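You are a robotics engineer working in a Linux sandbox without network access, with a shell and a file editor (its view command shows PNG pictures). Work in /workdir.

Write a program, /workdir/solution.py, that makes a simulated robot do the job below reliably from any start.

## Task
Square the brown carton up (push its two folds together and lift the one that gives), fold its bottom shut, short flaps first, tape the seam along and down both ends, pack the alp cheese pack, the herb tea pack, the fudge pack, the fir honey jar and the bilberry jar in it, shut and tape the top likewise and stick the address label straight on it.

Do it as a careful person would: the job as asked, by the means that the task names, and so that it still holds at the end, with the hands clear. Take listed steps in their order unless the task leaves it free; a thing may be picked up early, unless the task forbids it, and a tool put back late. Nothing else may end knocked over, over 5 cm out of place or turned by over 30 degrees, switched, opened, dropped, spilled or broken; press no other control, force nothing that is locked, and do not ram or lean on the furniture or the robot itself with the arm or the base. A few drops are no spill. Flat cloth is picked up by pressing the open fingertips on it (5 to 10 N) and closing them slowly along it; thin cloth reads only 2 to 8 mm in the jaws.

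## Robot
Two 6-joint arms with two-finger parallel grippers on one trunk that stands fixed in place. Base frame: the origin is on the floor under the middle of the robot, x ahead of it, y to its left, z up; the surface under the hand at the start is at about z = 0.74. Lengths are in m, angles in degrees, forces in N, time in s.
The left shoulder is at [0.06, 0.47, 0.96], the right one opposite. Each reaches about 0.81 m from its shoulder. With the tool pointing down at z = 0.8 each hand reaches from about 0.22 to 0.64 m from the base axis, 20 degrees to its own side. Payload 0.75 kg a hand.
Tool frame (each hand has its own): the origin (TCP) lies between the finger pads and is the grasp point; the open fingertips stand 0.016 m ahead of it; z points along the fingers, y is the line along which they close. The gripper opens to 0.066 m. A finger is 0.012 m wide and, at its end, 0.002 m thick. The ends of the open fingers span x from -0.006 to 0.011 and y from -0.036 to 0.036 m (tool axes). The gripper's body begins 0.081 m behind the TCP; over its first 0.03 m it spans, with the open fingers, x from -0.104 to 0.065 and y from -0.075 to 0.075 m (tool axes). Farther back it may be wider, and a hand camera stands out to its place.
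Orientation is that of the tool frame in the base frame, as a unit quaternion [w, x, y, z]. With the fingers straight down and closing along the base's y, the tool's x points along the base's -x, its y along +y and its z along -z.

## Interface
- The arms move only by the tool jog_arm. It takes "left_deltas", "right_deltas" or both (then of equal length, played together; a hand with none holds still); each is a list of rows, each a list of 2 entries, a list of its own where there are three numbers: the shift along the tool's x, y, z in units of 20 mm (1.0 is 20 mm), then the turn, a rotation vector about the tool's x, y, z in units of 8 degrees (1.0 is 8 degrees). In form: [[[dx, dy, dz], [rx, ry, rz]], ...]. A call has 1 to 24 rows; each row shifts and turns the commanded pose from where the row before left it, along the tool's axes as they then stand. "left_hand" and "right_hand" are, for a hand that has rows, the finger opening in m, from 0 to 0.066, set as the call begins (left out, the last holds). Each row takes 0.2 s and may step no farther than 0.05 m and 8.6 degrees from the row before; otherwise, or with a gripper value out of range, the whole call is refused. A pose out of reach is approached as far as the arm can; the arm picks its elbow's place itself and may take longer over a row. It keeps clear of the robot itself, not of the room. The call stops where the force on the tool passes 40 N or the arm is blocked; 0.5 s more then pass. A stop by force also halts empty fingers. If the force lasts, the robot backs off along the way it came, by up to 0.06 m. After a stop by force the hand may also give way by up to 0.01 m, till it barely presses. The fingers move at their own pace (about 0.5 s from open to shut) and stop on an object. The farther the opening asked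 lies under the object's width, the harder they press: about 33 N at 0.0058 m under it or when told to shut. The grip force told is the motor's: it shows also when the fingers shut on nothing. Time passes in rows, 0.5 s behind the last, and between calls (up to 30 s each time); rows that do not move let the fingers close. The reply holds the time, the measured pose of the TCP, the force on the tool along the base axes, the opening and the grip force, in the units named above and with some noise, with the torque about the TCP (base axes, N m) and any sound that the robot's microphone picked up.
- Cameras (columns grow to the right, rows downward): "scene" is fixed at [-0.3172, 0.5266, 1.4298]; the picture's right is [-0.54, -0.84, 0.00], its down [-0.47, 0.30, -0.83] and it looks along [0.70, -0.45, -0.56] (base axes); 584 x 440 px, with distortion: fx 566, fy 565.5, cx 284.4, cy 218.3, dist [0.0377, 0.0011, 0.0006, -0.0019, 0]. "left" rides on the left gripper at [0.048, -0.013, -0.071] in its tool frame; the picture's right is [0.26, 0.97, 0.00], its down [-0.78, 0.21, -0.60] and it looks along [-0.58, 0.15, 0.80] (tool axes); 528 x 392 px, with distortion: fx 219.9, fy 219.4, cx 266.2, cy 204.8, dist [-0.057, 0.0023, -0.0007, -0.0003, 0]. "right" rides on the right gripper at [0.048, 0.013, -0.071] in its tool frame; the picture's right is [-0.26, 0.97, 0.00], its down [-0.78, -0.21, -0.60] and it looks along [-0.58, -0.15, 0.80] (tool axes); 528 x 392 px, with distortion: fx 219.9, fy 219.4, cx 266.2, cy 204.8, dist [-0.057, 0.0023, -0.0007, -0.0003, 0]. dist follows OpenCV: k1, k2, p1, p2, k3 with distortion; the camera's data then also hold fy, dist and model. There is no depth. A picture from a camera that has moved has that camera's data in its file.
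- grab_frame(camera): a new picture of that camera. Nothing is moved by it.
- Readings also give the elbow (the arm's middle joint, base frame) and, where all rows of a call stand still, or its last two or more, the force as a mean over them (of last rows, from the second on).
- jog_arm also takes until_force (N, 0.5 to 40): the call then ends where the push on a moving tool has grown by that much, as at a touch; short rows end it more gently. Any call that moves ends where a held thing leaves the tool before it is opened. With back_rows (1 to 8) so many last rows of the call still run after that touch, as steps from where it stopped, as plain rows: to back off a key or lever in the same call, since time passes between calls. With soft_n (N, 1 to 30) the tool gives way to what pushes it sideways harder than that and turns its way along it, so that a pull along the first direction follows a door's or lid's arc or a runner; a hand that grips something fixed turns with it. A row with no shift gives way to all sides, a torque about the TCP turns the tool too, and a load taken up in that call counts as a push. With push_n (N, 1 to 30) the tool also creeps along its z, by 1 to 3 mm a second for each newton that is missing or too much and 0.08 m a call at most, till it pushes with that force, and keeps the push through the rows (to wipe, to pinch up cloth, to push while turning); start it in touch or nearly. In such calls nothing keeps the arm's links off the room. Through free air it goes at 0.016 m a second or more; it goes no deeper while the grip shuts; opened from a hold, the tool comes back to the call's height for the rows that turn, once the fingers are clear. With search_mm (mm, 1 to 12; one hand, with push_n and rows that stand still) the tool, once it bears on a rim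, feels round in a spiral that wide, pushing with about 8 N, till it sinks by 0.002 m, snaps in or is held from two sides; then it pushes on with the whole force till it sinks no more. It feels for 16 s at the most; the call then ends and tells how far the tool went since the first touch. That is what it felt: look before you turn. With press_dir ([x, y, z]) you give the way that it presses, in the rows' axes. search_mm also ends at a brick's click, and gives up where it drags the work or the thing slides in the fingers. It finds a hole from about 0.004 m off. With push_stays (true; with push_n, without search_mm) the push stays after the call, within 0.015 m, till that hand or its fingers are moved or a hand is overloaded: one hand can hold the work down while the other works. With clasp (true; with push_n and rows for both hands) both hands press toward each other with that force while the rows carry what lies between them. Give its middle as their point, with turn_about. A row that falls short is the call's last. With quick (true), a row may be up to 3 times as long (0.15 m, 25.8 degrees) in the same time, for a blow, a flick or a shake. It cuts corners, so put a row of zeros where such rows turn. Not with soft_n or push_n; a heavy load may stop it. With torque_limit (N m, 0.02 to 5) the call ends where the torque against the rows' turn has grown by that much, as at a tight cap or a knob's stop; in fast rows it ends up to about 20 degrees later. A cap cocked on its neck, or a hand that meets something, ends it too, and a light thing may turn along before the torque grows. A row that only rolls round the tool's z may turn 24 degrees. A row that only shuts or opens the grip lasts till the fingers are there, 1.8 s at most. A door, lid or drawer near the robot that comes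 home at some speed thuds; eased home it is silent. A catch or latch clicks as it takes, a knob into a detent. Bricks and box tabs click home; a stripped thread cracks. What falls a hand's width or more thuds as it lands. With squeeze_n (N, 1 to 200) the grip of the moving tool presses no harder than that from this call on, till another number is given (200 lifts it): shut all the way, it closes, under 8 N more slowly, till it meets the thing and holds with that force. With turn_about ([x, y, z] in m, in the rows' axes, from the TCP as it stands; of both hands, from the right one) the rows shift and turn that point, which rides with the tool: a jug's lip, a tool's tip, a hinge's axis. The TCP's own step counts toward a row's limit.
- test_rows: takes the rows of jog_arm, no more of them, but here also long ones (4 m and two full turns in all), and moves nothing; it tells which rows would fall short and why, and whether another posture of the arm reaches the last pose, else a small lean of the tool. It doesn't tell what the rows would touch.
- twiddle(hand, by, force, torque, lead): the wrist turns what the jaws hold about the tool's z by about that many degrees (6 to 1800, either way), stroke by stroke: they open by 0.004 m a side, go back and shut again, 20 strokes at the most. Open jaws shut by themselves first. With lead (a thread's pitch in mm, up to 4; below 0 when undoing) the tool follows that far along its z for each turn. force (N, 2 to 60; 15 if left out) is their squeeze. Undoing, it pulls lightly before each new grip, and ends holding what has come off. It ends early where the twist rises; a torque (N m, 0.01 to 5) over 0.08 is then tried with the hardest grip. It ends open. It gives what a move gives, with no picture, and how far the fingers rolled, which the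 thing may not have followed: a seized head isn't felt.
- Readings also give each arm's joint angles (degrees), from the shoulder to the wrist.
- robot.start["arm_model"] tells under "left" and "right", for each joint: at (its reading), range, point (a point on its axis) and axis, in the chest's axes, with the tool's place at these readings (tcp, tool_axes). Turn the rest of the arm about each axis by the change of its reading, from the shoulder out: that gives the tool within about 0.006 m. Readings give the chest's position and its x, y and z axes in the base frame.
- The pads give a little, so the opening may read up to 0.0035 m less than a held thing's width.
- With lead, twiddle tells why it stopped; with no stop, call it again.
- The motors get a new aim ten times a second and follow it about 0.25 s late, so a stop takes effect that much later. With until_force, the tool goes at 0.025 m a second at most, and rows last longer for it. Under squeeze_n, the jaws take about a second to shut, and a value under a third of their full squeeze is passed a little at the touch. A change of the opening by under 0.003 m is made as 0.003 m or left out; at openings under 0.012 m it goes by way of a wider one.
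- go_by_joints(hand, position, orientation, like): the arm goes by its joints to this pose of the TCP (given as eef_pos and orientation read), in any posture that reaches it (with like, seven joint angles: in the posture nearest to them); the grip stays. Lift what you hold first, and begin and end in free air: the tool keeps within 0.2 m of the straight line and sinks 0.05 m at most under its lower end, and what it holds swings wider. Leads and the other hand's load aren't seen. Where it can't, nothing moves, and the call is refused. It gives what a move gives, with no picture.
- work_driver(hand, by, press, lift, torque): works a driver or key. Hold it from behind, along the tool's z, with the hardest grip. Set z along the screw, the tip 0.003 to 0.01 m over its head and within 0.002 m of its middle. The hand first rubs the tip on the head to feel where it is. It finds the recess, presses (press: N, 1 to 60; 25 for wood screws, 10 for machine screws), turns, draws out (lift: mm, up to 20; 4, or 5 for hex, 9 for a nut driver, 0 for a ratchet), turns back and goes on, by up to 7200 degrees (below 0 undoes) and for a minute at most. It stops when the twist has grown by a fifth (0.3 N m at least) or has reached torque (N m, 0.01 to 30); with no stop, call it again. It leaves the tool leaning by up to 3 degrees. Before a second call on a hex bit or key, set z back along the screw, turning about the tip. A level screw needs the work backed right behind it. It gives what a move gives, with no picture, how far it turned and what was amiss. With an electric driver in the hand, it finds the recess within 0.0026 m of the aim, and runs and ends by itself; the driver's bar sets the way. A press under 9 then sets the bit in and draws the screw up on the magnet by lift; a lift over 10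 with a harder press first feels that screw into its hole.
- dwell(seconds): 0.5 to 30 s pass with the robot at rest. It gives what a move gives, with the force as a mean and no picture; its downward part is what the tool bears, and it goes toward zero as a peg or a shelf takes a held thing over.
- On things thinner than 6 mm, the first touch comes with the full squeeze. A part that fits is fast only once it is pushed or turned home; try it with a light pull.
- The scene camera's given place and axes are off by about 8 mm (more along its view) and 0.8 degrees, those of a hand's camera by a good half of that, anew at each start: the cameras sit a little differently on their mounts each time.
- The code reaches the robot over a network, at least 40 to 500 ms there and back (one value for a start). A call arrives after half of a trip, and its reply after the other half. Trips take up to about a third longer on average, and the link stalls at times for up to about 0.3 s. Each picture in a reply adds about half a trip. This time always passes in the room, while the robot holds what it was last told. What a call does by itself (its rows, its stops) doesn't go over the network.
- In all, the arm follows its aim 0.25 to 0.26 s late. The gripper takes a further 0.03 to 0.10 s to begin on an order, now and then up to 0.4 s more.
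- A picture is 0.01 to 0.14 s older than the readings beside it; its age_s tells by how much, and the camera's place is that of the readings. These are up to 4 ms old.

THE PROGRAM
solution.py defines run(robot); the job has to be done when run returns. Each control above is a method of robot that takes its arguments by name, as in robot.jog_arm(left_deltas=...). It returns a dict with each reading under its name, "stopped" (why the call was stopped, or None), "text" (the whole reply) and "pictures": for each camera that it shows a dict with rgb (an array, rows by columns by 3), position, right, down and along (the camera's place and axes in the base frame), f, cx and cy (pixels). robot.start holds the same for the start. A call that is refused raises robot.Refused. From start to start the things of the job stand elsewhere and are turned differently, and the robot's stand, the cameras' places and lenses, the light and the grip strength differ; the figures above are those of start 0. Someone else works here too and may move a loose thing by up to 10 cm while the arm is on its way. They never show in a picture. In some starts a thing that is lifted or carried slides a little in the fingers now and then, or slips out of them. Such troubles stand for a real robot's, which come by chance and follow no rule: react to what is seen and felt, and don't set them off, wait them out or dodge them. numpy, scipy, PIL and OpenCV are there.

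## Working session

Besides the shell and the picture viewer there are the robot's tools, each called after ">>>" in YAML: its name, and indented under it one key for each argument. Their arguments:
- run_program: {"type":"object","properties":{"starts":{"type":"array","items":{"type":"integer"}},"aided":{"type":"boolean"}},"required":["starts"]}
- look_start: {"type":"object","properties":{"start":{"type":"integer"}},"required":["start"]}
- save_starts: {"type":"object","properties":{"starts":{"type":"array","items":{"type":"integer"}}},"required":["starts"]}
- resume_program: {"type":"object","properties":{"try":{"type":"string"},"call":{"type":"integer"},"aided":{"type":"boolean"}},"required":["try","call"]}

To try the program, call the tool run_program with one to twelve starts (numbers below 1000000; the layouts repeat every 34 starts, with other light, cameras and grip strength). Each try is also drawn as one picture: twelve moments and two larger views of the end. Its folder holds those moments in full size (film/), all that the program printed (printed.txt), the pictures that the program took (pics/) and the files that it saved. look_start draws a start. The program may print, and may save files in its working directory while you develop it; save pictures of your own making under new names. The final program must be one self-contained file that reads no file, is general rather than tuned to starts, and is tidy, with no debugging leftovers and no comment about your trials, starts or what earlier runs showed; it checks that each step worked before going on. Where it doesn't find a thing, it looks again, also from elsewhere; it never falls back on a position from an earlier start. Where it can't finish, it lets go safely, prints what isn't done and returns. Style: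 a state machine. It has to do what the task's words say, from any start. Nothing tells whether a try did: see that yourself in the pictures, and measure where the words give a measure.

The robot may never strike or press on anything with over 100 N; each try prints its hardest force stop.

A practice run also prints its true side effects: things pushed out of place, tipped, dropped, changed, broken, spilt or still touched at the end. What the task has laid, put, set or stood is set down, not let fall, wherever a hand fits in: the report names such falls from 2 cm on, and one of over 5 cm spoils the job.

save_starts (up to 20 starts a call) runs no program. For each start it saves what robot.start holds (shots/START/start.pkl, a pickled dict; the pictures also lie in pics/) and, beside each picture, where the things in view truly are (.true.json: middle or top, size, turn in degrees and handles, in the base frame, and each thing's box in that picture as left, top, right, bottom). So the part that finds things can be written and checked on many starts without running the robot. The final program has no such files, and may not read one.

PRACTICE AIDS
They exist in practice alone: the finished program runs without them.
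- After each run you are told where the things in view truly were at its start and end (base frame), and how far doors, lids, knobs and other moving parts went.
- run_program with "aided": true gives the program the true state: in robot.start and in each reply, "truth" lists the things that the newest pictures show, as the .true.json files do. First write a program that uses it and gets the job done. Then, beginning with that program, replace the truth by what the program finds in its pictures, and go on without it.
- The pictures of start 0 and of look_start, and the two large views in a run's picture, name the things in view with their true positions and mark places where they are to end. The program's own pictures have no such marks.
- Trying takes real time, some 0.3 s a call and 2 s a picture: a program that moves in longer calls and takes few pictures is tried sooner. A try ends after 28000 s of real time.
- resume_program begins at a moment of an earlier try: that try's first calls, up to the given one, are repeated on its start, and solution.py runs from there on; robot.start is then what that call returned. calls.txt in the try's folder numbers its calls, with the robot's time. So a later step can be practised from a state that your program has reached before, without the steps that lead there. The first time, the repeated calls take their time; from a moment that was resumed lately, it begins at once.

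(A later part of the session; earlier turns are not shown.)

```bash
cd /workdir && cat src/p7_pack.py src/p8_label.py; cat tools/off.py tools/calls.py tools/sum.sh exp/j.py exp/r.py
```

```text
# ---------------------------------------------------------------- turning over and packing

CLASP = 13
TURNING = vec(0.37, -0.03, 0.97)
FLOOR = -HINGES[0] + BOARD / 2
# Where the goods go: along and across the seam, their turn, and tilts of the hand that are easy there.
# They stand staggered, which leaves room for the fingers.
SLOTS = {"alp cheese pack": (-0.066, -0.024, 0, (-30, -18, 18, 30)), "herb tea pack": (0.07, -0.031, 90, (-24, -12, 0, 12)),
         "fudge pack": (0.006, 0.034, 90, (-18, -6, 6)), "fir honey jar": (-0.062, 0.044, 0, (-30, -18, 18)),
         "bilberry jar": (0.07, 0.05, 0, (-30, -12, 12))}
TILTS = range(-36, 37, 6)
SPLAYED = -46               # where the top flaps rest once they are bent outward
PACKING = Carton(on_table(*TOP_PLACE) @ pose(SITTING * Z), upper=np.full(4, float(SPLAYED)))


def clasping(frame, arm, pitch, height, back, swing, roll):
    """The open hand with one of the carton's upright corners between its fingertips."""
    slant = (52 if arm.name == "left" else 45) + swing
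    outward, across = heading(-slant), heading(90 - slant)
    point = vec(END, -SIDE, height) + (back - OPEN / 2 * sin(2 * slant)) * outward + OPEN / 2 * cos(2 * slant) * across
    axes = spin(across, pitch) @ axes_from(-outward, -across) @ spin(Z, roll)
    return frame @ pose(axes=spin(Z, 90 + 90 * arm.mirror)) @ at_tip(point, axes)


def diagonal(frame):
    """The direction from the corner that the right hand clasps to that of the left."""
    return frame[:3, :3] @ unit(vec(END, -SIDE, 0))


def gripping(thing, turn, tilt, lean=0):
    """The hand across a thing, in that thing's frame. It tilts along the thing and leans across it."""
    return pose((thing.high[2] - 0.011) * Z, spin(Z, turn) @ spin(Y, tilt) @ spin(X, lean) @ DOWN) @ pose(-0.009 * Z)


def taking(thing, place, *grip):
    """The hand over a thing at a place on the table, and round it."""
    return [shifted(on_table(*place) @ gripping(thing, *grip), up * Z) for up in (0.06, 0)]


def turns_of(thing):
    """The turns that leave a thing's outline as it is."""
    return (0, 180) if len(thing.yaws) > 1 else range(0, 360, 15)


class Pack(Shut):
    """The steps from the taped bottom to the filled carton."""

    turned = None           # the carton as it is to stand once it is turned over
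    packed = 0              # how many of the goods are in it
    taken = None            # the thing in the left hand
    slant = 0, 0            # how the hand tilts and leans over it

    def lead_clasped(self, legs, height):
        """Clasps two corners of the carton, leads it along some legs and lets go.

        Each leg is a list of the carton's frames, each with the share of its full slope that a hand has there.
        """
        body, stages = self.body, [stage for leg in legs for stage in leg]

        def hand(arm, stage, pitch, *option, back=0.0):
            return clasping(stage[0], arm, pitch * stage[1], height, back, *option)

        def ranking(arm):
            return self.ranked(arm, lambda *option: [hand(arm, stages[0], *option, back=0.05)]
                               + [hand(arm, stage, *option) for stage in stages] + [hand(arm, stages[-1], *option, back=0.05)],
                               itertools.product((35, 22, 48), (0, -8, 8), ROLLS),
                               self.blocks(carton=False), lambda pitch, swing, _: abs(pitch - 35) / 50 + abs(swing) / 20, gap=OPEN)

        def hands(leg, back=0.0):
            return {arm: [hand(arm, stage, *option, back=back) for stage in leg] for arm, option in chosen.items()}

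        def squeeze(stage, force):
            return {arm: arm.mirror * force * diagonal(stage[0]) for arm in self.arms}

        chosen = self.choose_pair(*map(ranking, self.arms), (OPEN, OPEN), lambda left, right: abs(left[0] - right[0]) / 50)
        starts = {arm: way[0] for arm, way in hands(stages[:1], 0.02).items()}
        self.approach(starts, dict.fromkeys(starts, OPEN), {arm: -0.04 * start[:3, 2] for arm, start in starts.items()},
                      self.confirm_carton)
        body.move(hands(stages[:1]), rows=8, rest=2, push=squeeze(stages[0], CLASP))
        for leg in legs:
            slack = sum((arm.where - arm.target)[:3, 3] @ unit(arm.push) for arm in self.arms)
            say('slack', round(slack, 4), true_box())
            if slack > 0.014:
                raise Trouble("the carton is not between the hands")
            body.move(hands(leg), step=0.015, turn=5, push=squeeze(leg[-1], CLASP))
        body.move(hands(stages[-1:], 0.005), rows=6, push=squeeze(stages[-1], 0))
        body.move(hands(stages[-1:], 0.05), step=0.015)

    def place_for_taping(self):
        """Slides the carton back to its place, should it have got out of the tape gun's reach."""
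        self.inspect(0.02, (1, 6, 1, 6), SHUT)
        start, goal = self.carton.frame, self.work_place()
        now, there = self.taping_costs([start, goal])
        say('taping costs', round(now, 2), round(there, 2))
        if now < max(0.7, there + 0.25):
            return
        frames = between(shifted(start, 0.004 * Z), shifted(goal, 0.004 * Z), np.linspace(0, 1, 5))
        self.lead_clasped([[(start, -1)] + [(frame, -1) for frame in frames] + [(shifted(goal, -0.003 * Z), -1)]], 0.015)
        self.carton.frame = goal
        self.inspect(0.02, (1, 6, 1, 6))

    def turning_place(self):
        """A point on the table round which the carton can turn without meeting anything."""
        points = vec(*itertools.product(np.arange(35, 45) / 100, np.arange(-10, 9) / 100, [TABLE + 0.005]))
        clear = np.min([block.distance(points) for block in self.blocks(carton=False)], 0) - np.hypot(END, SIDE)
        return points[np.argmin(np.linalg.norm(points[:, :2] - (0.37, -0.02), axis=1) + 3 * np.maximum(0.025 - clear, 0)
                                + 9 * np.maximum(self.edge + 0.08 - points[:, 0], 0)), :2]

    def turn_over(self):
        """Lifts the carton by two opposite corners and turns it about the line between them."""
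        self.inspect(0.02, 2)
        start, end = self.carton.frame, vec(*self.turning_place(), TABLE + SITTING)
        middle, yaw = TURNING + (end - TURNING) * (0.6, 0.6, 0), 90 - azimuth(diagonal(start))
        rising = [(pose(start[:3, 3] + (middle - start[:3, 3]) * (k * k, k * k, k), spin(Z, yaw * k * k) @ start[:3, :3]), k / 2 - 1)
                  for k in np.linspace(0, 1, 5)]
        turning = [(pose(middle, spin(Y, angle) @ rising[-1][0][:3, :3]), -cos(angle) / 2) for angle in range(15, 181, 15)]
        axes = turning[-1][0][:3, :3]
        sinking = [(pose(end + (middle - end) * (k * k, k * k, k) - 0.002 * Z, axes), 1 - k / 2) for k in (0.7, 0.4, 0.1, 0)]
        self.turned = Carton(pose(end, axes @ spin(X, 180)), lower=np.full(4, 90.0))
        self.lead_clasped([rising[:2], rising[2:], turning, sinking], -0.02)
        self.carton = self.turned
        self.inspect(0.02)
        self.upright, self.turned = True, None

    def find_turned(self):
        """After a mishap, finds out which way up the carton stands, and names the state to go on with."""
        centre = self.carton.frame[:2, 3]
        guesses = [("turn_over", Carton(on_table(*centre, yaw) @ pose(STANDING * Z), upper=np.full(4, 90.0))) for yaw in (90, 150)]
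        guesses += [("align", self.turned)] if self.turned else []
        state, self.carton = self.likeliest(guesses)
        self.upright = state == "align"
        return state

    def align(self):
        """Draws the open carton round by a flap, to where it is to be packed and taped."""
        for _ in range(3):
            self.inspect(0.02)
            start, goal = self.carton.frame, self.work_place()
            if np.linalg.norm((start - goal)[:2, 3]) < 0.012 and abs(turn_between(start, goal)[2]) < 5:
                return
            turned = pose(start[:3, 3] + 0.3 * (goal - start)[:3, 3], goal[:3, :3])
            self.carry_carton([start, *between(shifted(start, 0.002 * Z), shifted(turned, 0.002 * Z), np.linspace(0, 1, 6)), goal, goal])
            self.carton.frame = goal
        raise Trouble("the carton does not stay where it is put")

    def splay(self):
        """Bends the top flaps outward, out of the hand's way."""
        if self.attempt:
            self.measure_flaps(0, 1, 2, 3)
        for first, flaps in (1, {self.left: 3, self.right: 1}), (0, {self.left: 0, self.right: 2}):
            angles = self.carton.upper[first::2]
            if max(angles) > -30:
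                stages = [(angle, 0.068) for angle in np.linspace(max(angles) + 4, -88, 10)]
                self.push_flaps({arm: (flap, stages) for arm, flap in flaps.items()}, 1, 10)
                self.carton.upper[first::2] = SPLAYED
        self.measure_flaps(0, 1, 2, 3)
        if max(self.carton.upper) > -30:
            raise Trouble("a flap still stands in the way")

    def slot(self, thing, turn=0, skew=0):
        """The frame in which a thing is let go in the carton. It may be skewed, to stand on one edge."""
        along, across, yaw, _ = SLOTS[thing.name]
        rest = pose((along, across, FLOOR + 0.02 + thing.high[1] * abs(sin(skew))), spin(Z, yaw + turn) @ spin(X, skew))
        return self.carton.frame @ rest @ pose(-0.02 * Z)

    def ways_in(self, thing, *slant):
        """The ranked ways to put a thing into its slot. The flaps give way, so they count as splayed farther."""
        def way(turn, skew):
            return [shifted(self.slot(thing, turn, skew) @ gripping(thing, 0, *slant), up * Z) for up in (0.125, 0.05, 0.004)]

        blocks = replace(self.carton, upper=self.carton.upper - 15).panel_blocks[:8]
        blocks += [Block.spanning(other.low, other.high, self.slot(other)) for other in self.goods[:self.packed]]
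        return self.ranked(self.left, way, itertools.product(turns_of(thing), (0, -6, 6, -12, 12)), blocks,
                           lambda _, skew: abs(skew) / 30, gap=2 * thing.high[1] + 0.008, touching=self.taken is thing)

    def taking_cost(self, thing, place):
        """How hard it will be to take a thing from a place, once the open carton stands ready."""
        blocks = self.blocks(thing, carton=False) + [Block(block.frame, block.half + 0.008) for block in PACKING.blocks]
        ways = [taking(thing, place, turn, tilt) for turn in turns_of(thing) for tilt in SLOTS[thing.name][3]]
        return self.rate(self.left, ways, blocks, gap=OPEN, touching=self.taken is thing)[0].min()

    def take(self, thing, slants, dislike):
        """Takes up a thing with the left hand, at the easiest of some slants."""
        body, left = self.body, self.left
        carton = replace(self.carton, upper=self.carton.upper - 15).blocks if self.carton else []
        grip = self.choose(left, lambda *grip: taking(thing, thing.place, *grip),
                           [(turn, *slant) for turn in turns_of(thing) for slant in slants], self.blocks(thing, carton=False) + carton,
                           lambda _, *slant: dislike(*slant), gap=OPEN, touching=False)
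        say(thing.name, grip)
        above, goal = taking(thing, thing.place, *grip)
        self.approach({left: goal}, {left: OPEN}, {left: 0.06 * Z}, lambda: self.confirm_thing(thing), 0.012)
        body.grip(left, 0, squeeze_n=thing.squeeze)
        body.stay(left, rows=3)
        self.slant = grip[1:]
        self.hold_thing(thing)
        self.check_grip()
        body.move({left: shifted(above, 0.02 * Z)}, step=0.012)

    def put_aside(self):
        """Sets the thing in the left hand down on the table, at the nearest free place from which it is easy to take."""
        body, left, thing = self.body, self.left, self.taken
        blocks = self.blocks()
        points = [vec(x, y, TABLE + 0.005) for x in np.arange(max(self.edge + 0.07, 0.28), 0.56, 0.025)
                  for y in np.arange(0.22, 0.53, 0.025)]
        clear = {tuple(point[:2]): room(point, blocks) for point in points}
        points = sorted(clear, key=lambda point: np.linalg.norm(point - left.tip[:2]) + 8 * max(0.11 - clear[point], 0))
        places = [(*point, yaw) for point in points[:40] if clear[point] > 0.06 for yaw in range(0, 360, 30)]
        place = self.choose(left, lambda *place: taking(thing, place, 0, *self.slant), places, blocks,
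                            lambda *place: 4 * self.taking_cost(thing, place) + points.index(place[:2]) / 60,
                            gap=OPEN, touching=True)
        above, goal = taking(thing, place, 0, *self.slant)
        say('aside', thing.name, np.round(place, 2), self.taking_cost(thing, place))
        self.approach({left: shifted(goal, 0.003 * Z)}, {}, {left: 0.06 * Z}, self.check_grip, 0.008)
        self.check_grip()
        body.grip(left, OPEN, squeeze_n=200)
        thing.place = vec(*place)
        self.loose.append(thing)
        self.hold_thing(None)
        body.move({left: above})

    def shift_thing(self, thing):
        self.take(thing, list(itertools.product(range(-42, 43, 6), (0, -8, 8, -16, 16))),
                  lambda tilt, lean: abs(tilt) / 60 + abs(lean) / 20)
        self.put_aside()

    def gather(self):
        """While the table is still flat, moves the goods that would be hard to take once the open carton stands there."""
        if self.taken:
            self.put_aside()
        for thing in self.goods:
            if self.taking_cost(thing, thing.place) > 1.3 and self.attempt < 3:
                self.find_thing(thing, arm=self.left)
                self.shift_thing(thing)

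    def pick(self):
        """Takes up the next of the goods at a tilt that also suits its slot. Failing that, it is moved to a better place."""
        thing = self.goods[self.packed]
        if self.taken:
            return
        self.find_thing(thing, arm=self.left)
        costs = {}
        for tilt in TILTS:
            with suppress(Trouble):
                costs[tilt, 0] = self.ways_in(thing, tilt)[0][0]
        try:
            self.take(thing, costs, lambda tilt, _: costs[tilt, 0] + abs(tilt) / 100)
        except NoWay:
            self.shift_thing(thing)
            raise

    def hold_thing(self, thing):
        """Notes that the left hand holds a thing, or nothing any more."""
        self.taken = thing
        if thing is None:
            return self.left.hold()
        held, reach = np.linalg.inv(gripping(thing, 0, *self.slant)), thing.high[0] - thing.high[1]
        self.left.hold(held, vec(*[(x, 0, thing.high[2] / 2, 0.031) for x in (-reach, 0, reach)]), 1.5, 40)
        self.loose.remove(thing)

    def holds_thing(self):
        return abs(self.body.opening(self.left) - 2 * self.taken.high[1] + 0.001) < 0.005

    def check_grip(self):
        if not self.holds_thing():
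            raise Trouble(f"the {self.taken.name} is not in the hand")

    def lose_thing(self):
        """Notes that the thing has slipped out of the hand, to be sought below it."""
        self.taken.place[:2] = self.left.tip[:2]
        self.loose.append(self.taken)
< truncated lines 273-289 >
... Trouble(f"the {thing.name} does not go down into its slot")
        self.check_grip()
        body.grip(left, 2 * thing.high[1] + 0.008, squeeze_n=200)
        self.hold_thing(None)
        self.packed += 1
        body.move({left: shifted(left.target, 0.11 * Z)}, step=0.015)
        say('put', thing.name, true_thing(self, thing))
        return self.after_packing()

    def after_packing(self):
        return "pick" if self.packed < len(self.goods) else "fold_short_flaps"


# ---------------------------------------------------------------- labelling

LABEL_PLACE = vec(0, 0.04, TOP)
LABEL_BALLS = vec(*itertools.product((-0.03, 0.03), (-0.015, 0.015), (-0.01,), (0.04,)))


def pinch_point(yaw):
    """Where the label is taken: near one of the two corners that stand out from the feeder."""
    return vec(-0.046, -0.019 * np.sign(yaw), 0)


def pinching(yaw, pitch, roll):
    """The right hand at a corner of the label, in the label's frame."""
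    return at_tip(pinch_point(yaw), spin(Z, yaw) @ spin(Y, pitch) @ axes_from(X, Z) @ spin(Z, roll))


def laid(yaw):
    """The label's frame on the carton, turned so that the corner in the hand lies toward the right arm."""
    return pose(LABEL_PLACE, spin(Z, 180 * (yaw > 0)))


class Label(Pack):
    """The steps that bring the address label from its feeder onto the carton."""

    pinch = None            # the hand's yaw, pitch and roll on the label, while it holds that
    pinched_at = None       # the hand's pose as it took it

    def peel_label(self):
        body, right, label = self.body, self.right, self.label
        self.find_thing(label, arm=right)
        frame = label.frame @ pose(FEEDER * Z)

        def way(*option):
            grip = frame @ pinching(*option)
            return [shifted(grip, -0.035 * heading(label.place[2] + option[0])), grip] + [
                shifted(grip, frame[:3, :3] @ (ahead, 0, up))
                for ahead, up in ((0, 0.01), (0.003, 0.025), (0.01, 0.045), (0.025, 0.07), (0.04, 0.1), (0.04, 0.16))]

        def dislike(yaw, pitch, roll):
            laying = self.carton.frame @ laid(yaw) @ pinching(yaw, pitch - 15, roll)
            cost = self.rate(right, [[shifted(laying, 0.1 * Z), laying]], self.blocks(carton=False), gap=0)[0][0]
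            return cost + abs(abs(yaw) - 65) / 30 + (pitch - 35) / 20 + 0.3 * (yaw > 0)

        options = itertools.product((-65, -50, -75, -35, 65, 50, 75, 35), (35, 45), ROLLS)
        pinch = self.choose(right, way, options, self.blocks(label), dislike, gap=0.03)
        say('pinch', pinch)
        poses = way(*pinch)
        self.approach({right: poses[0]}, {right: 0.03}, {right: 0.06 * Z}, lambda: self.confirm_thing(label))
        body.trim(right)
        body.move({right: poses[1]}, step=0.008)
        body.grip(right, 0)
        body.move({right: poses[2:]}, step=0.008)
        self.pinch, self.pinched_at = pinch, poses[1]
        right.hold(np.linalg.inv(pinching(*pinch)), LABEL_BALLS, 0, 60)

    def release_label(self):
        self.pinch = None
        self.right.hold()

    def return_label(self):
        """Lays the label back on its feeder."""
        self.approach({self.right: shifted(self.pinched_at, 0.005 * Z)}, {}, {self.right: 0.1 * Z}, step=0.008)
        self.body.grip(self.right, 0.012)
        self.release_label()
        self.body.move({self.right: self.right.target @ pose(-0.08 * Z)}, step=0.008)

    def sight_label(self, grip):
        """Sees the label hang from the right hand over the carton. Tells how it has slid in the fingers."""
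        frame = self.right.where @ np.linalg.inv(grip)
        views = self.look(frame[:3, 3] - 0.05 * Z, 0.25, {self.left: range(90, 181, 15)}, elevations=(50, 65))

        def slid(x, y, twist, *droop):
            return pose(corner + (x, y, 0), rotation(droop) @ spin(Z, twist)) @ pose(-corner)

        corner, sag = pinch_point(self.pinch[0]), 32 * heading(0.88 * self.pinch[0] + 90)
        result = max((fit(views, lambda values: placed(frame @ slid(*values), LABEL), "white", np.r_[0, 0, twist, sag],
                          (0.005, 0.005, 8, 10, 10, 1e-3), 0.02, 0.005) for twist in (0, -18, 18)),
                     key=lambda result: result.support)
        say('hanging', result.values, round(result.support, 2), true_label(self))
        if result.support < 0.25:
            self.release_label()
            raise Trouble("the label is not in the hand", then="peel_label")
        return slid(*result.values[:3], 0, 0, 0)

    def stick_label(self):
        """Lays the label on, and holds it down with the left hand while the right one draws out from under it."""
        body, right = self.body, self.right
        if self.pinch is None:
            return
        self.inspect(0.02, 1)
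        yaw, pitch, roll = self.pinch
        frame, grip = self.carton.frame @ laid(yaw), pinching(yaw, pitch - 15, roll)
        self.travel({right: shifted(frame @ grip, 0.1 * Z)})
        hand = frame @ np.linalg.inv(self.sight_label(grip)) @ grip
        self.confirm_carton()
        body.move({right: shifted(hand, 0.06 * Z)})
        body.trim(right)
        body.move({right: shifted(hand, 0.006 * Z)}, step=0.006)
        self.release_label()
        self.press_down([at_tip(carry(laid(yaw), 0.035 * X), leaning(lean, toward) @ spin(Z, roll))
                         for lean in (35, 25, 45) for toward in (-60, -30) for roll in ROLLS], 0, 5, right.balls(right.aim))
        body.grip(right, 0.012)
        back = -heading(azimuth(hand[:3, 2]))
        body.move({right: [shifted(hand, 0.008 * Z + 0.015 * back), shifted(hand, 0.008 * Z + 0.06 * back),
                           shifted(hand, 0.05 * Z + 0.1 * back)]}, step=0.006)
        self.lift_left()

    def find_label(self):
        """Where the label lies on the carton: how far along and across the seam, and its turn."""
        views = self.inspect(0.02, 1)

        def lying_on_top(values):
            return placed(self.carton.frame @ pose((*values[:2], TOP), spin(Z, values[2])), LABEL)

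        result = fit(views, lying_on_top, "white", (*LABEL_PLACE[:2], 0), (0.02, 0.02, 12), 0.03, 0.005)
        say('label', result.values, round(result.support, 2), true_label(self))
        if result.support < 0.25:
            raise Trouble("the label does not show on the carton", then="peel_label")
        return result.values

    def press_label(self):
        """Dabs the label down all over, since a rub would drag the carton along, and checks how it lies."""
        body, right = self.body, self.right
        along, across, turn = self.find_label()
        frame = self.carton.frame @ pose((along, across, TOP), spin(Z, turn))
        self.travel({self.left: RESTING})

        def way(lean, roll):
            return [frame @ at_tip(x * X, spin(Y, lean) @ DOWN @ spin(Z, roll)) for x in (0, 0.023, 0.046, -0.023, -0.046)]

        dabs = way(*self.choose(right, way, itertools.product((0, 15, 30), ROLLS), self.blocks(carton=False), gap=0.05))
        self.approach({right: shifted(dabs[0], 0.012 * Z)}, {right: 0.015}, {right: 0.05 * Z}, self.confirm_carton)
        for gap in 0.015, 0.052:
            body.grip(right, gap)
            for dab in dabs:
                body.move({right: [shifted(dab, 0.012 * Z), shifted(dab, 0.002 * Z)]}, step=0.012, rest=0)
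                body.stay(right, rows=2, rest=2, push={right: -4 * Z})
                body.move({right: shifted(dab, 0.012 * Z)}, rows=2, rest=0, push={right: 0 * Z})
        body.move({right: shifted(right.target, 0.06 * Z)})
        turn = self.find_label()[2]
        if abs(turn) > 8:
            print(f"Not done: the label is on, but askew by {abs(turn):.0f} degrees.")
"""offline access to a run's pictures"""
import sys,glob,json,pickle,time,os
exec(''.join(open(f).read() for f in sorted(glob.glob('/workdir/src/p[0-9]_*.py'))))
np.set_printoptions(precision=3,suppress=True,linewidth=220)
def rawpic(f):
    d=json.load(open(f[:-4]+'.json')); d['rgb']=cv2.imread(f)[...,::-1].copy(); return d
class Rig:
    def __init__(s,run):
        s.dir=f'/workdir/runs/{run}'; s.shots=pickle.load(open(s.dir+'/shots.pkl','rb'))
        files=sorted((f for f in glob.glob(s.dir+'/pics/*.png') if not os.path.basename(f).startswith('000_')),key=lambda f:int(os.path.basename(f).split('_')[0]))
        s.files=files[len(files)-len(s.shots):]
        s.arms=[Arm('left'),Arm('right')]; s.cams=[Camera('left',s.arms[0]),Camera('right',s.arms[1]),Camera('scene')]
        s.truth={t['name']:t for e in s.shots for t in e['truth'] or []}
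    def view(s,k):
        e=s.shots[k]
        for a,q,l in zip(s.arms,e['read'],e['load']): a.read=q; a.load=l
        v=View([c for c in s.cams if c.name==e['cam']][0],rawpic(s.files[k]),s.arms,e['gap']); v.truth={t['name']:t for t in e['truth'] or []}; v.n=e['n']; return v
def flat_true(T):
    c=T['brown carton']; a=c['yaw']+90; return np.r_[(vec(*c['centre'])-0.085*heading(a+90))[:2],a]
def draw(v,shapes,colour=None,col=(255,0,255)):
    im=v.rgb[...,::-1].copy()
    if colour: im=(im*(0.35+0.65*v.likeness(colour)[...,None])).astype(np.uint8)
    im[(v.open==0)&(np.indices(v.open.shape).sum(0)%4==0)]=(160,60,0)
    for sh in shapes:
        f,p,w=rim_marks(sh,0.006); loc=placed(np.linalg.inv(v.frame()),sh); P=np.einsum('nk,nkj->nj',p,loc[f]); u=v.pixels(P)
        ok=(P[:,2]>0.02)&(first_hit(loc,v.rays(u))>P[:,2]-0.006)
        for x,y in u[ok]:
            if 0<=x<im.shape[1]-1 and 0<=y<im.shape[0]-1: cv2.circle(im,(int(round(x*8)),int(round(y*8))),7,col,-1,cv2.LINE_AA,3)
    return im
def sheet(ims,cols,scale=0.6,name='/workdir/tmp/m.png'):
    w,h=int(528*scale),int(392*scale); ims=[cv2.resize(i,(w,h),interpolation=cv2.INTER_AREA) for i in ims]; ims+=[ims[0]*0]*(-len(ims)%cols)
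    cv2.imwrite(name,np.vstack([np.hstack(ims[i:i+cols]) for i in range(0,len(ims),cols)]))
def survey(st):
    cal=pickle.load(open('/workdir/tmp/cal.pkl','rb'))[st]; r=Rig(f'044_start{st}')
    for a,o in zip(r.arms,cal[0]): a.offsets=o
    for c,(k,t) in zip(r.cams,cal[1]): c.correction,c.table_colour=k,t
    r.V=[r.view(k) for k in range(len(r.shots))]; r.flat=cal[2]; r.fix=on_table(*cal[2])@np.linalg.inv(on_table(*flat_true(r.truth))); return r
def crop(v,shapes,centre,size=0.2,out=380,colour=None):
    loc=within(v.frame(),centre); u=v.pixels(loc); k=out/(2*size*v.focus[0]/np.linalg.norm(loc)); M=np.array([[k,0,out/2-k*u[0]],[0,k,out/2-k*u[1]]])
    im=v.rgb[...,::-1]
    if colour: im=(im*(0.35+0.65*v.likeness(colour)[...,None])).astype(np.uint8)
    im=cv2.warpAffine(np.ascontiguousarray(im),M,(out,out),flags=cv2.INTER_CUBIC)
    for sh in shapes:
        f,p,w=rim_marks(sh,size/35); L=placed(np.linalg.inv(v.frame()),sh); P=np.einsum('nk,nkj->nj',p,L[f]); q=v.pixels(P)
        ok=(P[:,2]>0.02)&(first_hit(L,v.rays(q))>P[:,2]-0.004)
        for x,y in np.clip(q[ok]*k+M[:,2],-99,9999): cv2.circle(im,(int(x*8),int(y*8)),7,(255,255,0),-1,cv2.LINE_AA,3)
    return im
def tiles(ims,cols,name='/workdir/tmp/m.png'):
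    ims=list(ims)+[ims[0]*0]*(-len(ims)%cols); cv2.imwrite(name,np.vstack([np.hstack(ims[i:i+cols]) for i in range(0,len(ims),cols)]))
def nearest(V,p,n):
    def cost(v):
        loc=within(v.frame(),p); return np.linalg.norm(loc)/v.focus[0]*220+9*(v.sample(v.open,v.pixels(loc)[None])[0]<.9 or loc[2]<0)+0.2*np.linalg.norm(loc[:2])/np.linalg.norm(loc)
    return sorted(V,key=cost)[:n]
import types
def fake(st,cls):
    sys.path.insert(0,'/workdir/tools'); import layouts as LY
    L=pickle.load(open('/workdir/tmp/lay.pkl','rb'))[st]; T={**L['T'],**LY.layout(st)}; c=cls(types.SimpleNamespace(start=pickle.load(open(f'/workdir/shots/{st}/start.pkl','rb'))))
    o,_,_,a=LY.carton(T); c.flat=np.r_[o,a]; c.loose=[]; c.missing=[]
    for g in c.goods+[c.gun,c.label]:
        t=T.get(g.name if g is not c.gun else 'red tape gun')
        if not t: c.missing.append(g.name); continue
        F=on_table(*t['centre'][:2],t['yaw']+90*(g is c.label))
        if g is c.gun: F=F@pose((0.141,-0.051,0))
        g.place=np.r_[F[:2,3],wrap(azimuth(F[:3,0]))]; c.loose.append(g)
    foot=T['leaflet']['centre'][0]-0.115 if 'leaflet' in T else 0.66
    c.edge=foot-0.42; c.fixed=[Block.spanning((0,-0.36,-0.1),(0.2,0.36,0.31),pose((foot-0.01,0,TABLE),spin(Y,22)))]
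    if L['leaflet'] is not None: c.edge=L['edge']; c.fixed[0].frame=L['leaflet']
    M=pickle.load(open('/workdir/tmp/lay2.pkl','rb'))[st]
    if L['leaflet'] is None:
        if 'leaflet' not in T:
            foot=max(M['leaflet'][0,3]-0.12,max(g.place[0] for g in c.goods)+0.07,c.flat[0]+0.24); c.fixed=[Block.spanning((0,-0.36,-0.1),(0.2,0.36,0.31),pose((foot-0.01,0,TABLE),spin(Y,22)))]
        c.edge=M['edge']
    if c.gun.place is None and M['gun'] is not None: c.gun.place=M['gun']; c.loose.append(c.gun)
    if c.gun.place is None: c.gun.place=c.flat+(0.18,-0.34,0); c.gun.place[2]=0; c.loose.append(c.gun)
    c.gun_home=c.gun.place
    for a in c.arms: a.aim=RESTING.copy()
    return c
class _Load(pickle.Unpickler):
    def persistent_load(s,name): return None if name=='tap' else globals()[name]
def snap(run,n): return _Load(open(f'/workdir/runs/{run}/snap_{n}.pkl','rb')).load()
def say(*a): print(' '.join(' '.join(map(str,a)).split()).replace('[ ','[').replace('. ',' ').replace('.]',']'))
def rig(run):
    r=Rig(run); ex=pickle.load(open(r.dir+'/extra.pkl','rb'))
    for a,o in zip(r.arms,ex['offsets']): a.offsets=o
    for c,(k,t) in zip(r.cams,ex['cams']): c.correction,c.table_colour=k,t
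    r.fits=ex['fits']; r.upto=lambda n,k=3:[r.view(i) for i in [i for i,e in enumerate(r.shots) if e['n']<=n][-k:]]; return r
"""calls.py run first last : readings and truth per call"""
import sys,pickle,numpy as np
np.set_printoptions(precision=3,suppress=True,linewidth=250)
L=pickle.load(open(f'/workdir/runs/{sys.argv[1]}/log.pkl','rb')); a,b=int(sys.argv[2]),int(sys.argv[3]); hs=sys.argv[4].split(',') if len(sys.argv)>4 else ('left','right')
for e in L:
    if a<=e['n']<=b:
        T={t['name'][13:]:t for t in e['truth'] or [] if t['name'].startswith('brown carton')}
        s=' '.join(f"{k[0]}{k.split()[1][0].upper()}{t['now']:.0f}" for k,t in sorted(T.items()) if 'now' in t and abs(t['now'])>1.5)
        c=T.get('')
        print(e['n'],f"{e['t']:.0f}",*[f"{h[0]} {np.array(e[h]['pos'])} F{np.round(e[h]['F']).astype(int)} g{e[h]['gap']*1000:.0f}" for h in hs],c and (c['centre'],c.get('yaw'),c.get('tilt')) or '',s,e['stopped'] or '',e['heard'] or '')
#!/bin/bash
# one short account for each start of a run
cd /workdir; n=${1:--}; [ "$n" = "-" ] && n=$(ls runs | tail -1 | cut -c1-3)
for d in runs/${n}_*; do echo "## $d: $(grep -E '^\[[0-9]+ [0-9]+s\] [a-z_]+$' $d/printed.txt | tail -2 | tr '\n' ' ')"; grep -E '^While|TROUBLE|^EXC|^Giving|^Not done' $d/printed.txt | sed -E "s/While trying to //; s/[()',]//g" | awk '/TROUBLE/{print p " " $0; p=""; next} /^EXC|^Giv|^Not/{print; next} {p=$0}' | cut -c1-${3:-200} | head -${2:-8}; done
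def main(robot): drive(robot)
def main(robot): drive(robot,('067_start4',570),state='tape')
```

```bash
cd /workdir && bash tools/sum.sh 071 12 220; ls runs/071_start3; sed -n 265,292p src/p7_pack.py
```

```text
## runs/071_start0: [239 383s] give_up [241 393s] end 
fold the long flaps: the arm stopped: stopped in row 16 right hand: the force on the tool passed its limit at 40 N the readings are from after the stop; the commanded pose is now the measured one. [159 268s] TROUBLE [fol
fold the long flaps: the long flap does not stay over the short ones. [188 311s] TROUBLE [fold_long_flaps 1899]
fold the long flaps: the long flap does not stay over the short ones. [223 358s] TROUBLE [fold_long_flaps 1899]
fold the long flaps: the hands would be in each others way. [235 374s] TROUBLE [fold_long_flaps 1896 tuck 1877 choose_pair 1169]
Giving up at the cartons bottom with 0 of 5 goods packed. Not done: fold the long flaps and all that follows it.
## runs/071_start13: [745 1173s] rest [746 1178s] end 
take up the goods: the alp cheese pack has been moved. [336 562s] TROUBLE [pick 2327 take 2272 approach 1323]
## runs/071_start14: [318 534s] give_up [320 542s] end 
square the carton up: a finger missed its fold. [90 148s] TROUBLE [square 1643 <genexpr> 1643 gives 1618]
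make its walls stay square: the walls have sunk back. [146 241s] TROUBLE [true_up 1670]
take up the tape gun: the tape gun has been moved. [281 489s] TROUBLE [fetch_gun 1936 take_gun 1528 approach 1323]
take up the tape gun: the tape gun has been moved. [292 501s] TROUBLE [fetch_gun 1936 take_gun 1528 approach 1323]
take up the tape gun: the tape gun has been moved. [303 514s] TROUBLE [fetch_gun 1936 take_gun 1528 approach 1323]
take up the tape gun: the tape gun has been moved. [314 526s] TROUBLE [fetch_gun 1936 take_gun 1528 approach 1323]
Giving up at the cartons bottom with 0 of 5 goods packed. Not done: take up the tape gun and all that follows it.
## runs/071_start16: [1009 1522s] rest [1010 1527s] end 
make its walls stay square: the walls have sunk back. [88 147s] TROUBLE [true_up 1670]
tape the seam: the right arm cant follow its way. [278 450s] TROUBLE [tape 2043 lay_tape 2074 round_edge 2027]
tape the seam: the right arm cant follow its way. [324 524s] TROUBLE [tape 2043 lay_tape 2074 round_edge 2027]
tape the seam: the carton has got out of the tape guns reach. [336 546s] TROUBLE [tape 2039]
check the tape: there is not enough tape on the near end. [358 584s] TROUBLE [check_tape 1968]
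take up the goods: the arm stopped: stopped in row 8 left hand: the held thing left the tool; the commanded pose is now the measured one. [639 1003s] TROUBLE [pick 2327 take 2278 move 430]
take up the goods: the bilberry jar is not in the hand. [712 1093s] TROUBLE [pick 2327 take 2277 check_grip 2346]
## runs/071_start19: [81 115s] give_up [82 120s] end 
square the carton up: the right arm has no way to get there. [44 70s] TROUBLE [square 1590 choose 1154 ranked 1150]
square the carton up: the right arm has no way to get there. [55 83s] TROUBLE [square 1590 choose 1154 ranked 1150]
square the carton up: the right arm has no way to get there. [66 95s] TROUBLE [square 1590 choose 1154 ranked 1150]
square the carton up: the right arm has no way to get there. [77 108s] TROUBLE [square 1590 choose 1154 ranked 1150]
Giving up at the cartons bottom with 0 of 5 goods packed. Not done: square the carton up and all that follows it.
## runs/071_start20: [688 1306s] give_up [694 1331s] end 
square the carton up: a finger missed its fold. [71 136s] TROUBLE [square 1643 <genexpr> 1643 gives 1618]
make its walls stay square: the walls have sunk back. [116 223s] TROUBLE [true_up 1670]
check the tape: there is not enough tape on the seam. [330 646s] TROUBLE [check_tape 1968]
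take up the goods: the bilberry jar is not in the hand. [645 1240s] TROUBLE [pick 2327 take 2277 check_grip 2346]
pack the goods: the carton does not show where it should be. [663 1270s] TROUBLE [put 2360 inspect 1277 find_carton 1262]
pack the goods: the carton does not show where it should be. [670 1280s] TROUBLE [put 2360 inspect 1277 find_carton 1262]
pack the goods: the carton does not show where it should be. [677 1289s] TROUBLE [put 2360 inspect 1277 find_carton 1262]
pack the goods: the carton does not show where it should be. [684 1298s] TROUBLE [put 2360 inspect 1277 find_carton 1262]
Giving up at the cartons top with 4 of 5 goods packed. Not done: pack the goods and all that follows it.
## runs/071_start27: [850 1592s] give_up [851 1595s] end 
bring the goods within easy reach: the herb tea pack has been moved. [61 126s] TROUBLE [gather 2314 shift_thing 2303 take 2272]
fold the short flaps: the short flaps dont stay down. [216 428s] TROUBLE [fold_short_flaps 1865]
take up the goods: the herb tea pack has been moved. [505 980s] TROUBLE [pick 2327 take 2272 approach 1323]
peel the label off: a pose was out of reach. [809 1517s] TROUBLE [peel_label 2428 approach 1325 move 430]
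peel the label off: a pose was out of reach. [821 1540s] TROUBLE [peel_label 2428 approach 1325 move 430]
peel the label off: a pose was out of reach. [833 1562s] TROUBLE [peel_label 2428 approach 1325 move 430]
peel the label off: a pose was out of reach. [845 1584s] TROUBLE [peel_label 2428 approach 1325 move 430]
Giving up at the cartons top with 5 of 5 goods packed. Not done: peel the label off and all that follows it.
## runs/071_start3: [779 1163s] rest [780 1168s] end 
## runs/071_start7: [468 640s] give_up [477 669s] end 
square the carton up: the folds do not give. [86 129s] TROUBLE [square 1644]
tape the seam: the roller does not get round the cartons edge. [306 445s] TROUBLE [tape 2043 lay_tape 2074 round_edge 2029]
tape the seam: the roller does not get round the cartons edge. [380 532s] TROUBLE [tape 2043 lay_tape 2074 round_edge 2029]
tape the seam: a pose was out of reach. [390 549s] TROUBLE [tape 2036 travel 1122 travel 495]
tape the seam: the right arm cant follow its way. [463 632s] TROUBLE [tape 2043 lay_tape 2074 round_edge 2027]
Giving up at the cartons bottom with 0 of 5 goods packed. Not done: tape the seam and all that follows it.
## runs/071_start8: [179 301s] give_up [180 305s] end 
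make its walls stay square: the carton was not found. [151 258s] TROUBLE [true_up 1667 find_lying 1250]
make its walls stay square: the carton was not found. [159 269s] TROUBLE [true_up 1667 find_lying 1250]
make its walls stay square: the carton was not found. [167 280s] TROUBLE [true_up 1667 find_lying 1250]
make its walls stay square: the carton was not found. [175 292s] TROUBLE [true_up 1667 find_lying 1250]
Giving up at the cartons bottom with 0 of 5 goods packed. Not done: make its walls stay square and all that follows it.
calls.txt
extra.pkl
film
film.png
log.pkl
pics
printed.txt
shots.pkl
snap_0.pkl
snap_113.pkl
snap_117.pkl
snap_136.pkl
snap_171.pkl
snap_191.pkl
snap_195.pkl
snap_207.pkl
snap_280.pkl
snap_286.pkl
snap_296.pkl
snap_319.pkl
snap_342.pkl
snap_36.pkl
snap_370.pkl
snap_382.pkl
snap_399.pkl
snap_411.pkl
snap_428.pkl
snap_440.pkl
snap_458.pkl
snap_471.pkl
snap_488.pkl
snap_499.pkl
snap_516.pkl
snap_536.pkl
snap_575.pkl
snap_593.pkl
snap_605.pkl
snap_66.pkl
snap_680.pkl
snap_686.pkl
snap_696.pkl
snap_712.pkl
snap_731.pkl
snap_779.pkl
snap_780.pkl
snap_85.pkl
solution.py
    def check_grip(self):
        if not self.holds_thing():
            raise Trouble(f"the {self.taken.name} is not in the hand")

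    def lose_thing(self):
        """Notes that the thing has slipped out of the hand, to be sought below it."""
        self.taken.place[:2] = self.left.tip[:2]
        self.loose.append(self.taken)
        self.hold_thing(None)

    def put(self):
        """Sets the thing in the left hand down in its slot."""
        body, left, thing = self.body, self.left, self.taken
        if thing is None:
            return self.after_packing()
        self.check_grip()
        self.inspect(flaps=3)
        goal = shifted(self.slot(thing, *self.ways_in(thing, *self.slant)[0][1]) @ gripping(thing, 0, *self.slant), 0.004 * Z)
        self.approach({left: shifted(goal, 0.062 * Z)}, {}, {left: 0.06 * Z}, self.confirm_carton)
        self.check_grip()
        body.trim(left)
        body.move({left: goal}, step=0.008, rest=2)
        say('lag', ((left.where - left.target)[:3, 3] * 1000).round(), body.force(left))
        if (left.where - left.target)[2, 3] > 0.009:
            raise Trouble(f"the {thing.name} does not go down into its slot")
        self.check_grip()
        body.grip(left, 2 * thing.high[1] + 0.008, squeeze_n=200)
        self.hold_thing(None)
```

View /workdir/runs/071_start3/film.png

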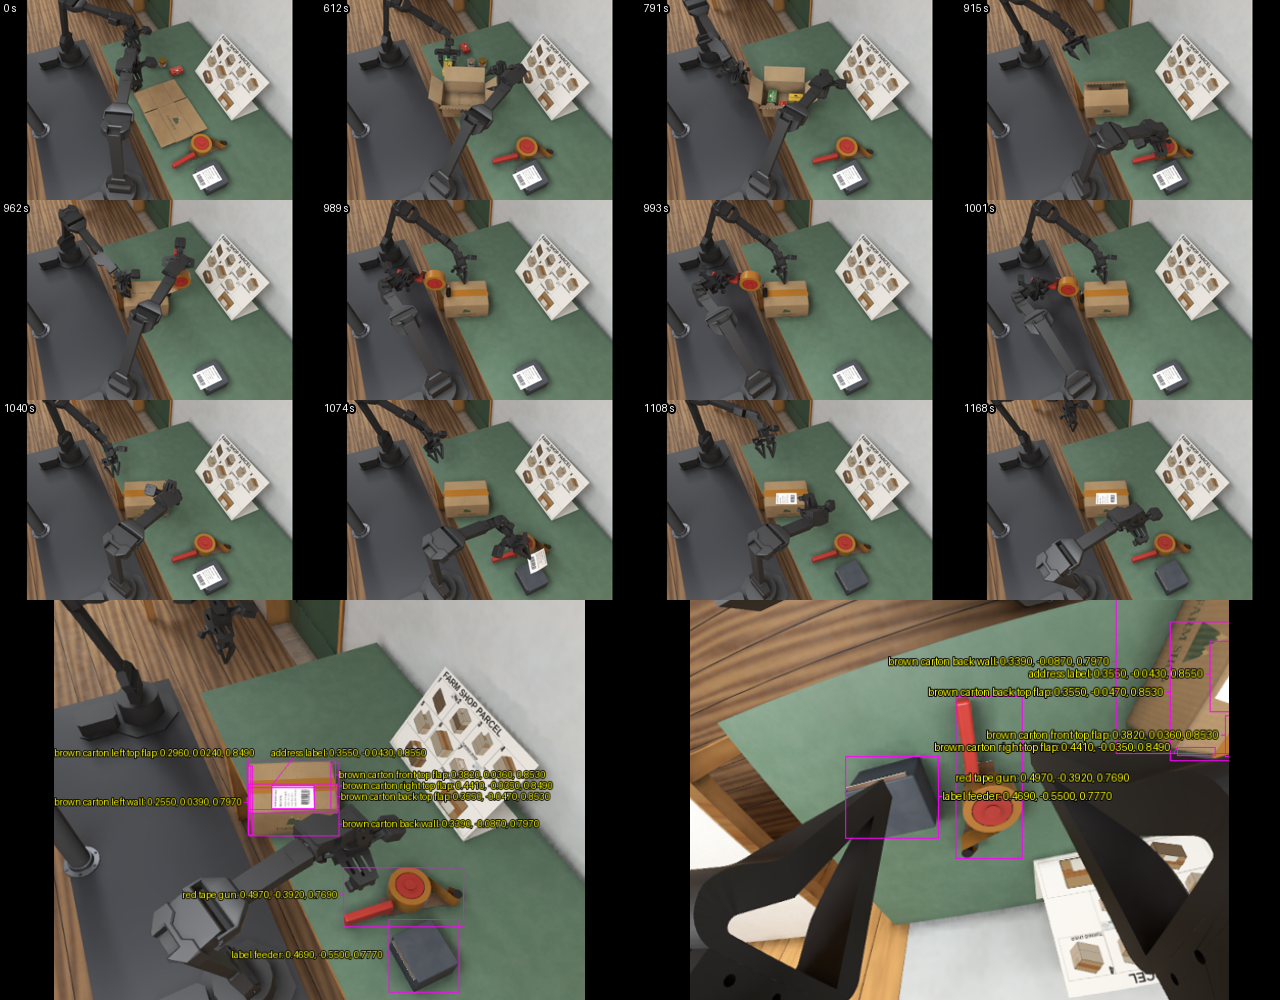

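```bash
cd /workdir && cut -c1-210 runs/071_start0/printed.txt | sed -n 1,200p | grep -v '^ *$' | sed -n 14,75p
```

```text
[91 139s] ahead -0.002012437141241212 0.00015821297833268228 [0.492 -0.296 0.761]
[95 145s] lag -0.0002 29.4
[106 172s] true_up
[110 175s] box [0.444 -0.068 0.828] az 101 sh 90 [-0 0 0 1] sup 0.95 | true [0.445 -0.069 0.829] az 100 up 0.00 bW90 lW90 rW90
[110 175s] box [0.443 -0.068 0.828] az 101 sh 90 [0 0 0 2] sup 0.96 | true [0.445 -0.069 0.829] az 100 up 0.00 bW90 lW90 rW90
[110 175s] stand_up
[116 188s] confirm carton [0.001 -0 ] 0.6 181
[129 211s] box [0.347 -0.045 0.882] az 155 sh 89 [1 1 0 -0] sup 0.84 | true [0.349 -0.046 0.881] az 155 up -1.00 bW92 lW88 rW88
[129 211s] fold_short_flaps
[133 212s] box [0.348 -0.044 0.882] az 155 sh 89 [2 1 0 -0] sup 0.85 | true [0.349 -0.046 0.881] az 155 up -1.00 bW92 lW88 rW88
[133 212s] flaps [-2 0.535 -8 -0.285]
[133 212s] box [0.349 -0.044 0.882] az 155 sh 89 [-2 0 -8 -0] sup 0.77 | true [0.349 -0.046 0.881] az 155 up -1.00 bW92 lW88 rW88
[133 212s] dict_values([(0, 0.1, 0, 135), (0, 0.35, 0.5, 315)]) 1.25
[138 225s] confirm carton [0 -0] 0.59 356
[142 238s] held [0.351 -0.044 0.881] az 155 up -1.00 bW92 lB148 lW88 rB139 rW88 [array([4., 3., -2]), array([-4., 7., 3])]
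[148 244s] box [0.349 -0.045 0.882] az 155 sh 88 [87 2 86 -0] sup 0.86 | true [0.35 -0.045 0.881] az 155 up -1.00 bW92 lB88 lW88 rB82 rW88
[148 244s] flaps [86 1.678 82 -0.172]
[148 244s] box [0.349 -0.045 0.882] az 155 sh 88 [86 2 82 -0] sup 0.86 | true [0.35 -0.045 0.881] az 155 up -1.00 bW92 lB88 lW88 rB82 rW88
[148 244s] fold_long_flaps
[152 248s] box [0.349 -0.045 0.882] az 155 sh 88 [87 2 85 -0] sup 0.85 | true [0.35 -0.045 0.881] az 155 up -1.00 bW92 lB88 lW88 rB82 rW88
[152 248s] flaps [87.247 2 85.302 -2 ]
[152 248s] box [0.349 -0.045 0.882] az 155 sh 88 [87 2 85 -0] sup 0.85 | true [0.35 -0.045 0.881] az 155 up -1.00 bW92 lB88 lW88 rB82 rW88
[152 248s] dict_values([(0, 0.35, 0.5, 270), (0, 0.35, -0.25, 90)]) 0.78
[157 262s] confirm carton [0.001 -0.001] 0.73 360
While trying to fold the long flaps: the arm stopped: stopped in row 16 (right hand): the force on the tool passed its limit at 40 N (the readings are from after the stop); the commanded pose is now the measure
[159 268s] TROUBLE [('fold_long_flaps', 1902), ('push_long_flaps', 1889), ('push_flaps', 1832)]
[163 275s] fold_long_flaps
[167 278s] box [0.345 -0.063 0.882] az 155 sh 88 [88 4 86 -7] sup 0.22 | true [0.414 0.081 0.881] az 160 up -1.00 bB5 bW92 fB17 lB87 lW88 rB82 rW88
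[167 278s] box [0.413 0.083 0.882] az 159 sh 89 [87 16 83 6] sup 0.90 | true [0.414 0.081 0.881] az 160 up -1.00 bB5 bW92 fB17 lB87 lW88 rB82 rW88
[167 278s] flaps [87.334 16 83.239 6 ]
[167 278s] box [0.413 0.083 0.882] az 159 sh 89 [87 18 83 6] sup 0.89 | true [0.414 0.081 0.881] az 160 up -1.00 bB5 bW92 fB17 lB87 lW88 rB82 rW88
[167 278s] dict_values([(-0.024, -0.1, 180), (-0.025, 0.65, -0.25, 45)]) 2.23
[171 286s] confirm carton [0 -0] 0.72 493
[177 293s] confirm carton [0 0] 0.53 247
[180 300s] held [0.421 0.092 0.881] az 163 up -1.00 bB4 bT5 bW92 fB48 lB108 lW88 rB104 rW88 [array([6., 10., -9]), array([3., -2., 27])]
[188 311s] box [0.417 0.09 0.882] az 162 sh 88 [89 31 88 4] sup 0.85 | true [0.418 0.09 0.881] az 162 up -1.00 bB4 bW92 fB24 lB88 lW88 rB86 rW88
[188 311s] flaps [88.691 24 88.31 4 ]
[188 311s] box [0.417 0.09 0.882] az 162 sh 88 [89 25 88 5] sup 0.89 | true [0.418 0.09 0.881] az 162 up -1.00 bB4 bW92 fB24 lB88 lW88 rB86 rW88
While trying to fold the long flaps: the long flap does not stay over the short ones.
[188 311s] TROUBLE [('fold_long_flaps', 1899)]
[192 318s] fold_short_flaps
[196 320s] box [0.418 0.09 0.882] az 162 sh 88 [91 25 89 5] sup 0.88 | true [0.418 0.09 0.881] az 162 up -1.00 bB4 bW92 fB24 lB88 lW88 rB86 rW88
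[196 320s] flaps [86 24.602 86 4.622]
[196 320s] box [0.418 0.09 0.882] az 162 sh 88 [86 25 86 5] sup 0.88 | true [0.418 0.09 0.881] az 162 up -1.00 bB4 bW92 fB24 lB88 lW88 rB86 rW88
[196 320s] fold_long_flaps
[200 325s] box [0.418 0.09 0.882] az 162 sh 88 [90 25 88 5] sup 0.90 | true [0.418 0.09 0.881] az 162 up -1.00 bB4 bW92 fB24 lB88 lW88 rB86 rW88
[200 325s] flaps [89.588 24 87.733 4 ]
[200 325s] box [0.418 0.09 0.882] az 162 sh 88 [90 25 88 5] sup 0.90 | true [0.418 0.09 0.881] az 162 up -1.00 bB4 bW92 fB24 lB88 lW88 rB86 rW88
[200 325s] dict_values([(-0.024, -0.1, 180), (-0.025, 0.65, -0.25, 45)]) 2.2
[204 331s] confirm carton [0.001 0 ] 0.65 356
[211 339s] confirm carton [0 0.001] 0.55 245
[215 347s] held [0.426 0.101 0.881] az 167 up -1.00 bB4 bT5 bW92 fB46 lB106 lW88 rB102 rW88 [array([5., 9., -6]), array([9., -4., 27])]
[223 358s] box [0.419 0.09 0.882] az 164 sh 91 [88 37 89 1] sup 0.65 | true [0.422 0.096 0.881] az 167 up -1.00 bB4 bW92 fB24 lB88 lW88 rB88 rW88
[223 358s] box [0.419 0.091 0.882] az 163 sh 92 [88 39 89 1] sup 0.66 | true [0.422 0.096 0.881] az 167 up -1.00 bB4 bW92 fB24 lB88 lW88 rB88 rW88
[223 358s] box [0.419 0.09 0.882] az 163 sh 91 [88 36 90 1] sup 0.67 | true [0.422 0.096 0.881] az 167 up -1.00 bB4 bW92 fB24 lB88 lW88 rB88 rW88
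[223 358s] flaps [88.051 30 89.513 -2 ]
[223 358s] box [0.42 0.094 0.882] az 166 sh 89 [88 26 90 3] sup 0.86 | true [0.422 0.096 0.881] az 167 up -1.00 bB4 bW92 fB24 lB88 lW88 rB88 rW88
While trying to fold the long flaps: the long flap does not stay over the short ones.
[223 358s] TROUBLE [('fold_long_flaps', 1899)]
[227 367s] fold_short_flaps
[231 368s] box [0.422 0.096 0.882] az 167 sh 88 [89 25 90 5] sup 0.90 | true [0.422 0.096 0.881] az 167 up -1.00 bB4 bW92 fB24 lB88 lW88 rB88 rW88
[231 368s] flaps [86 25.103 88 5.003]
```

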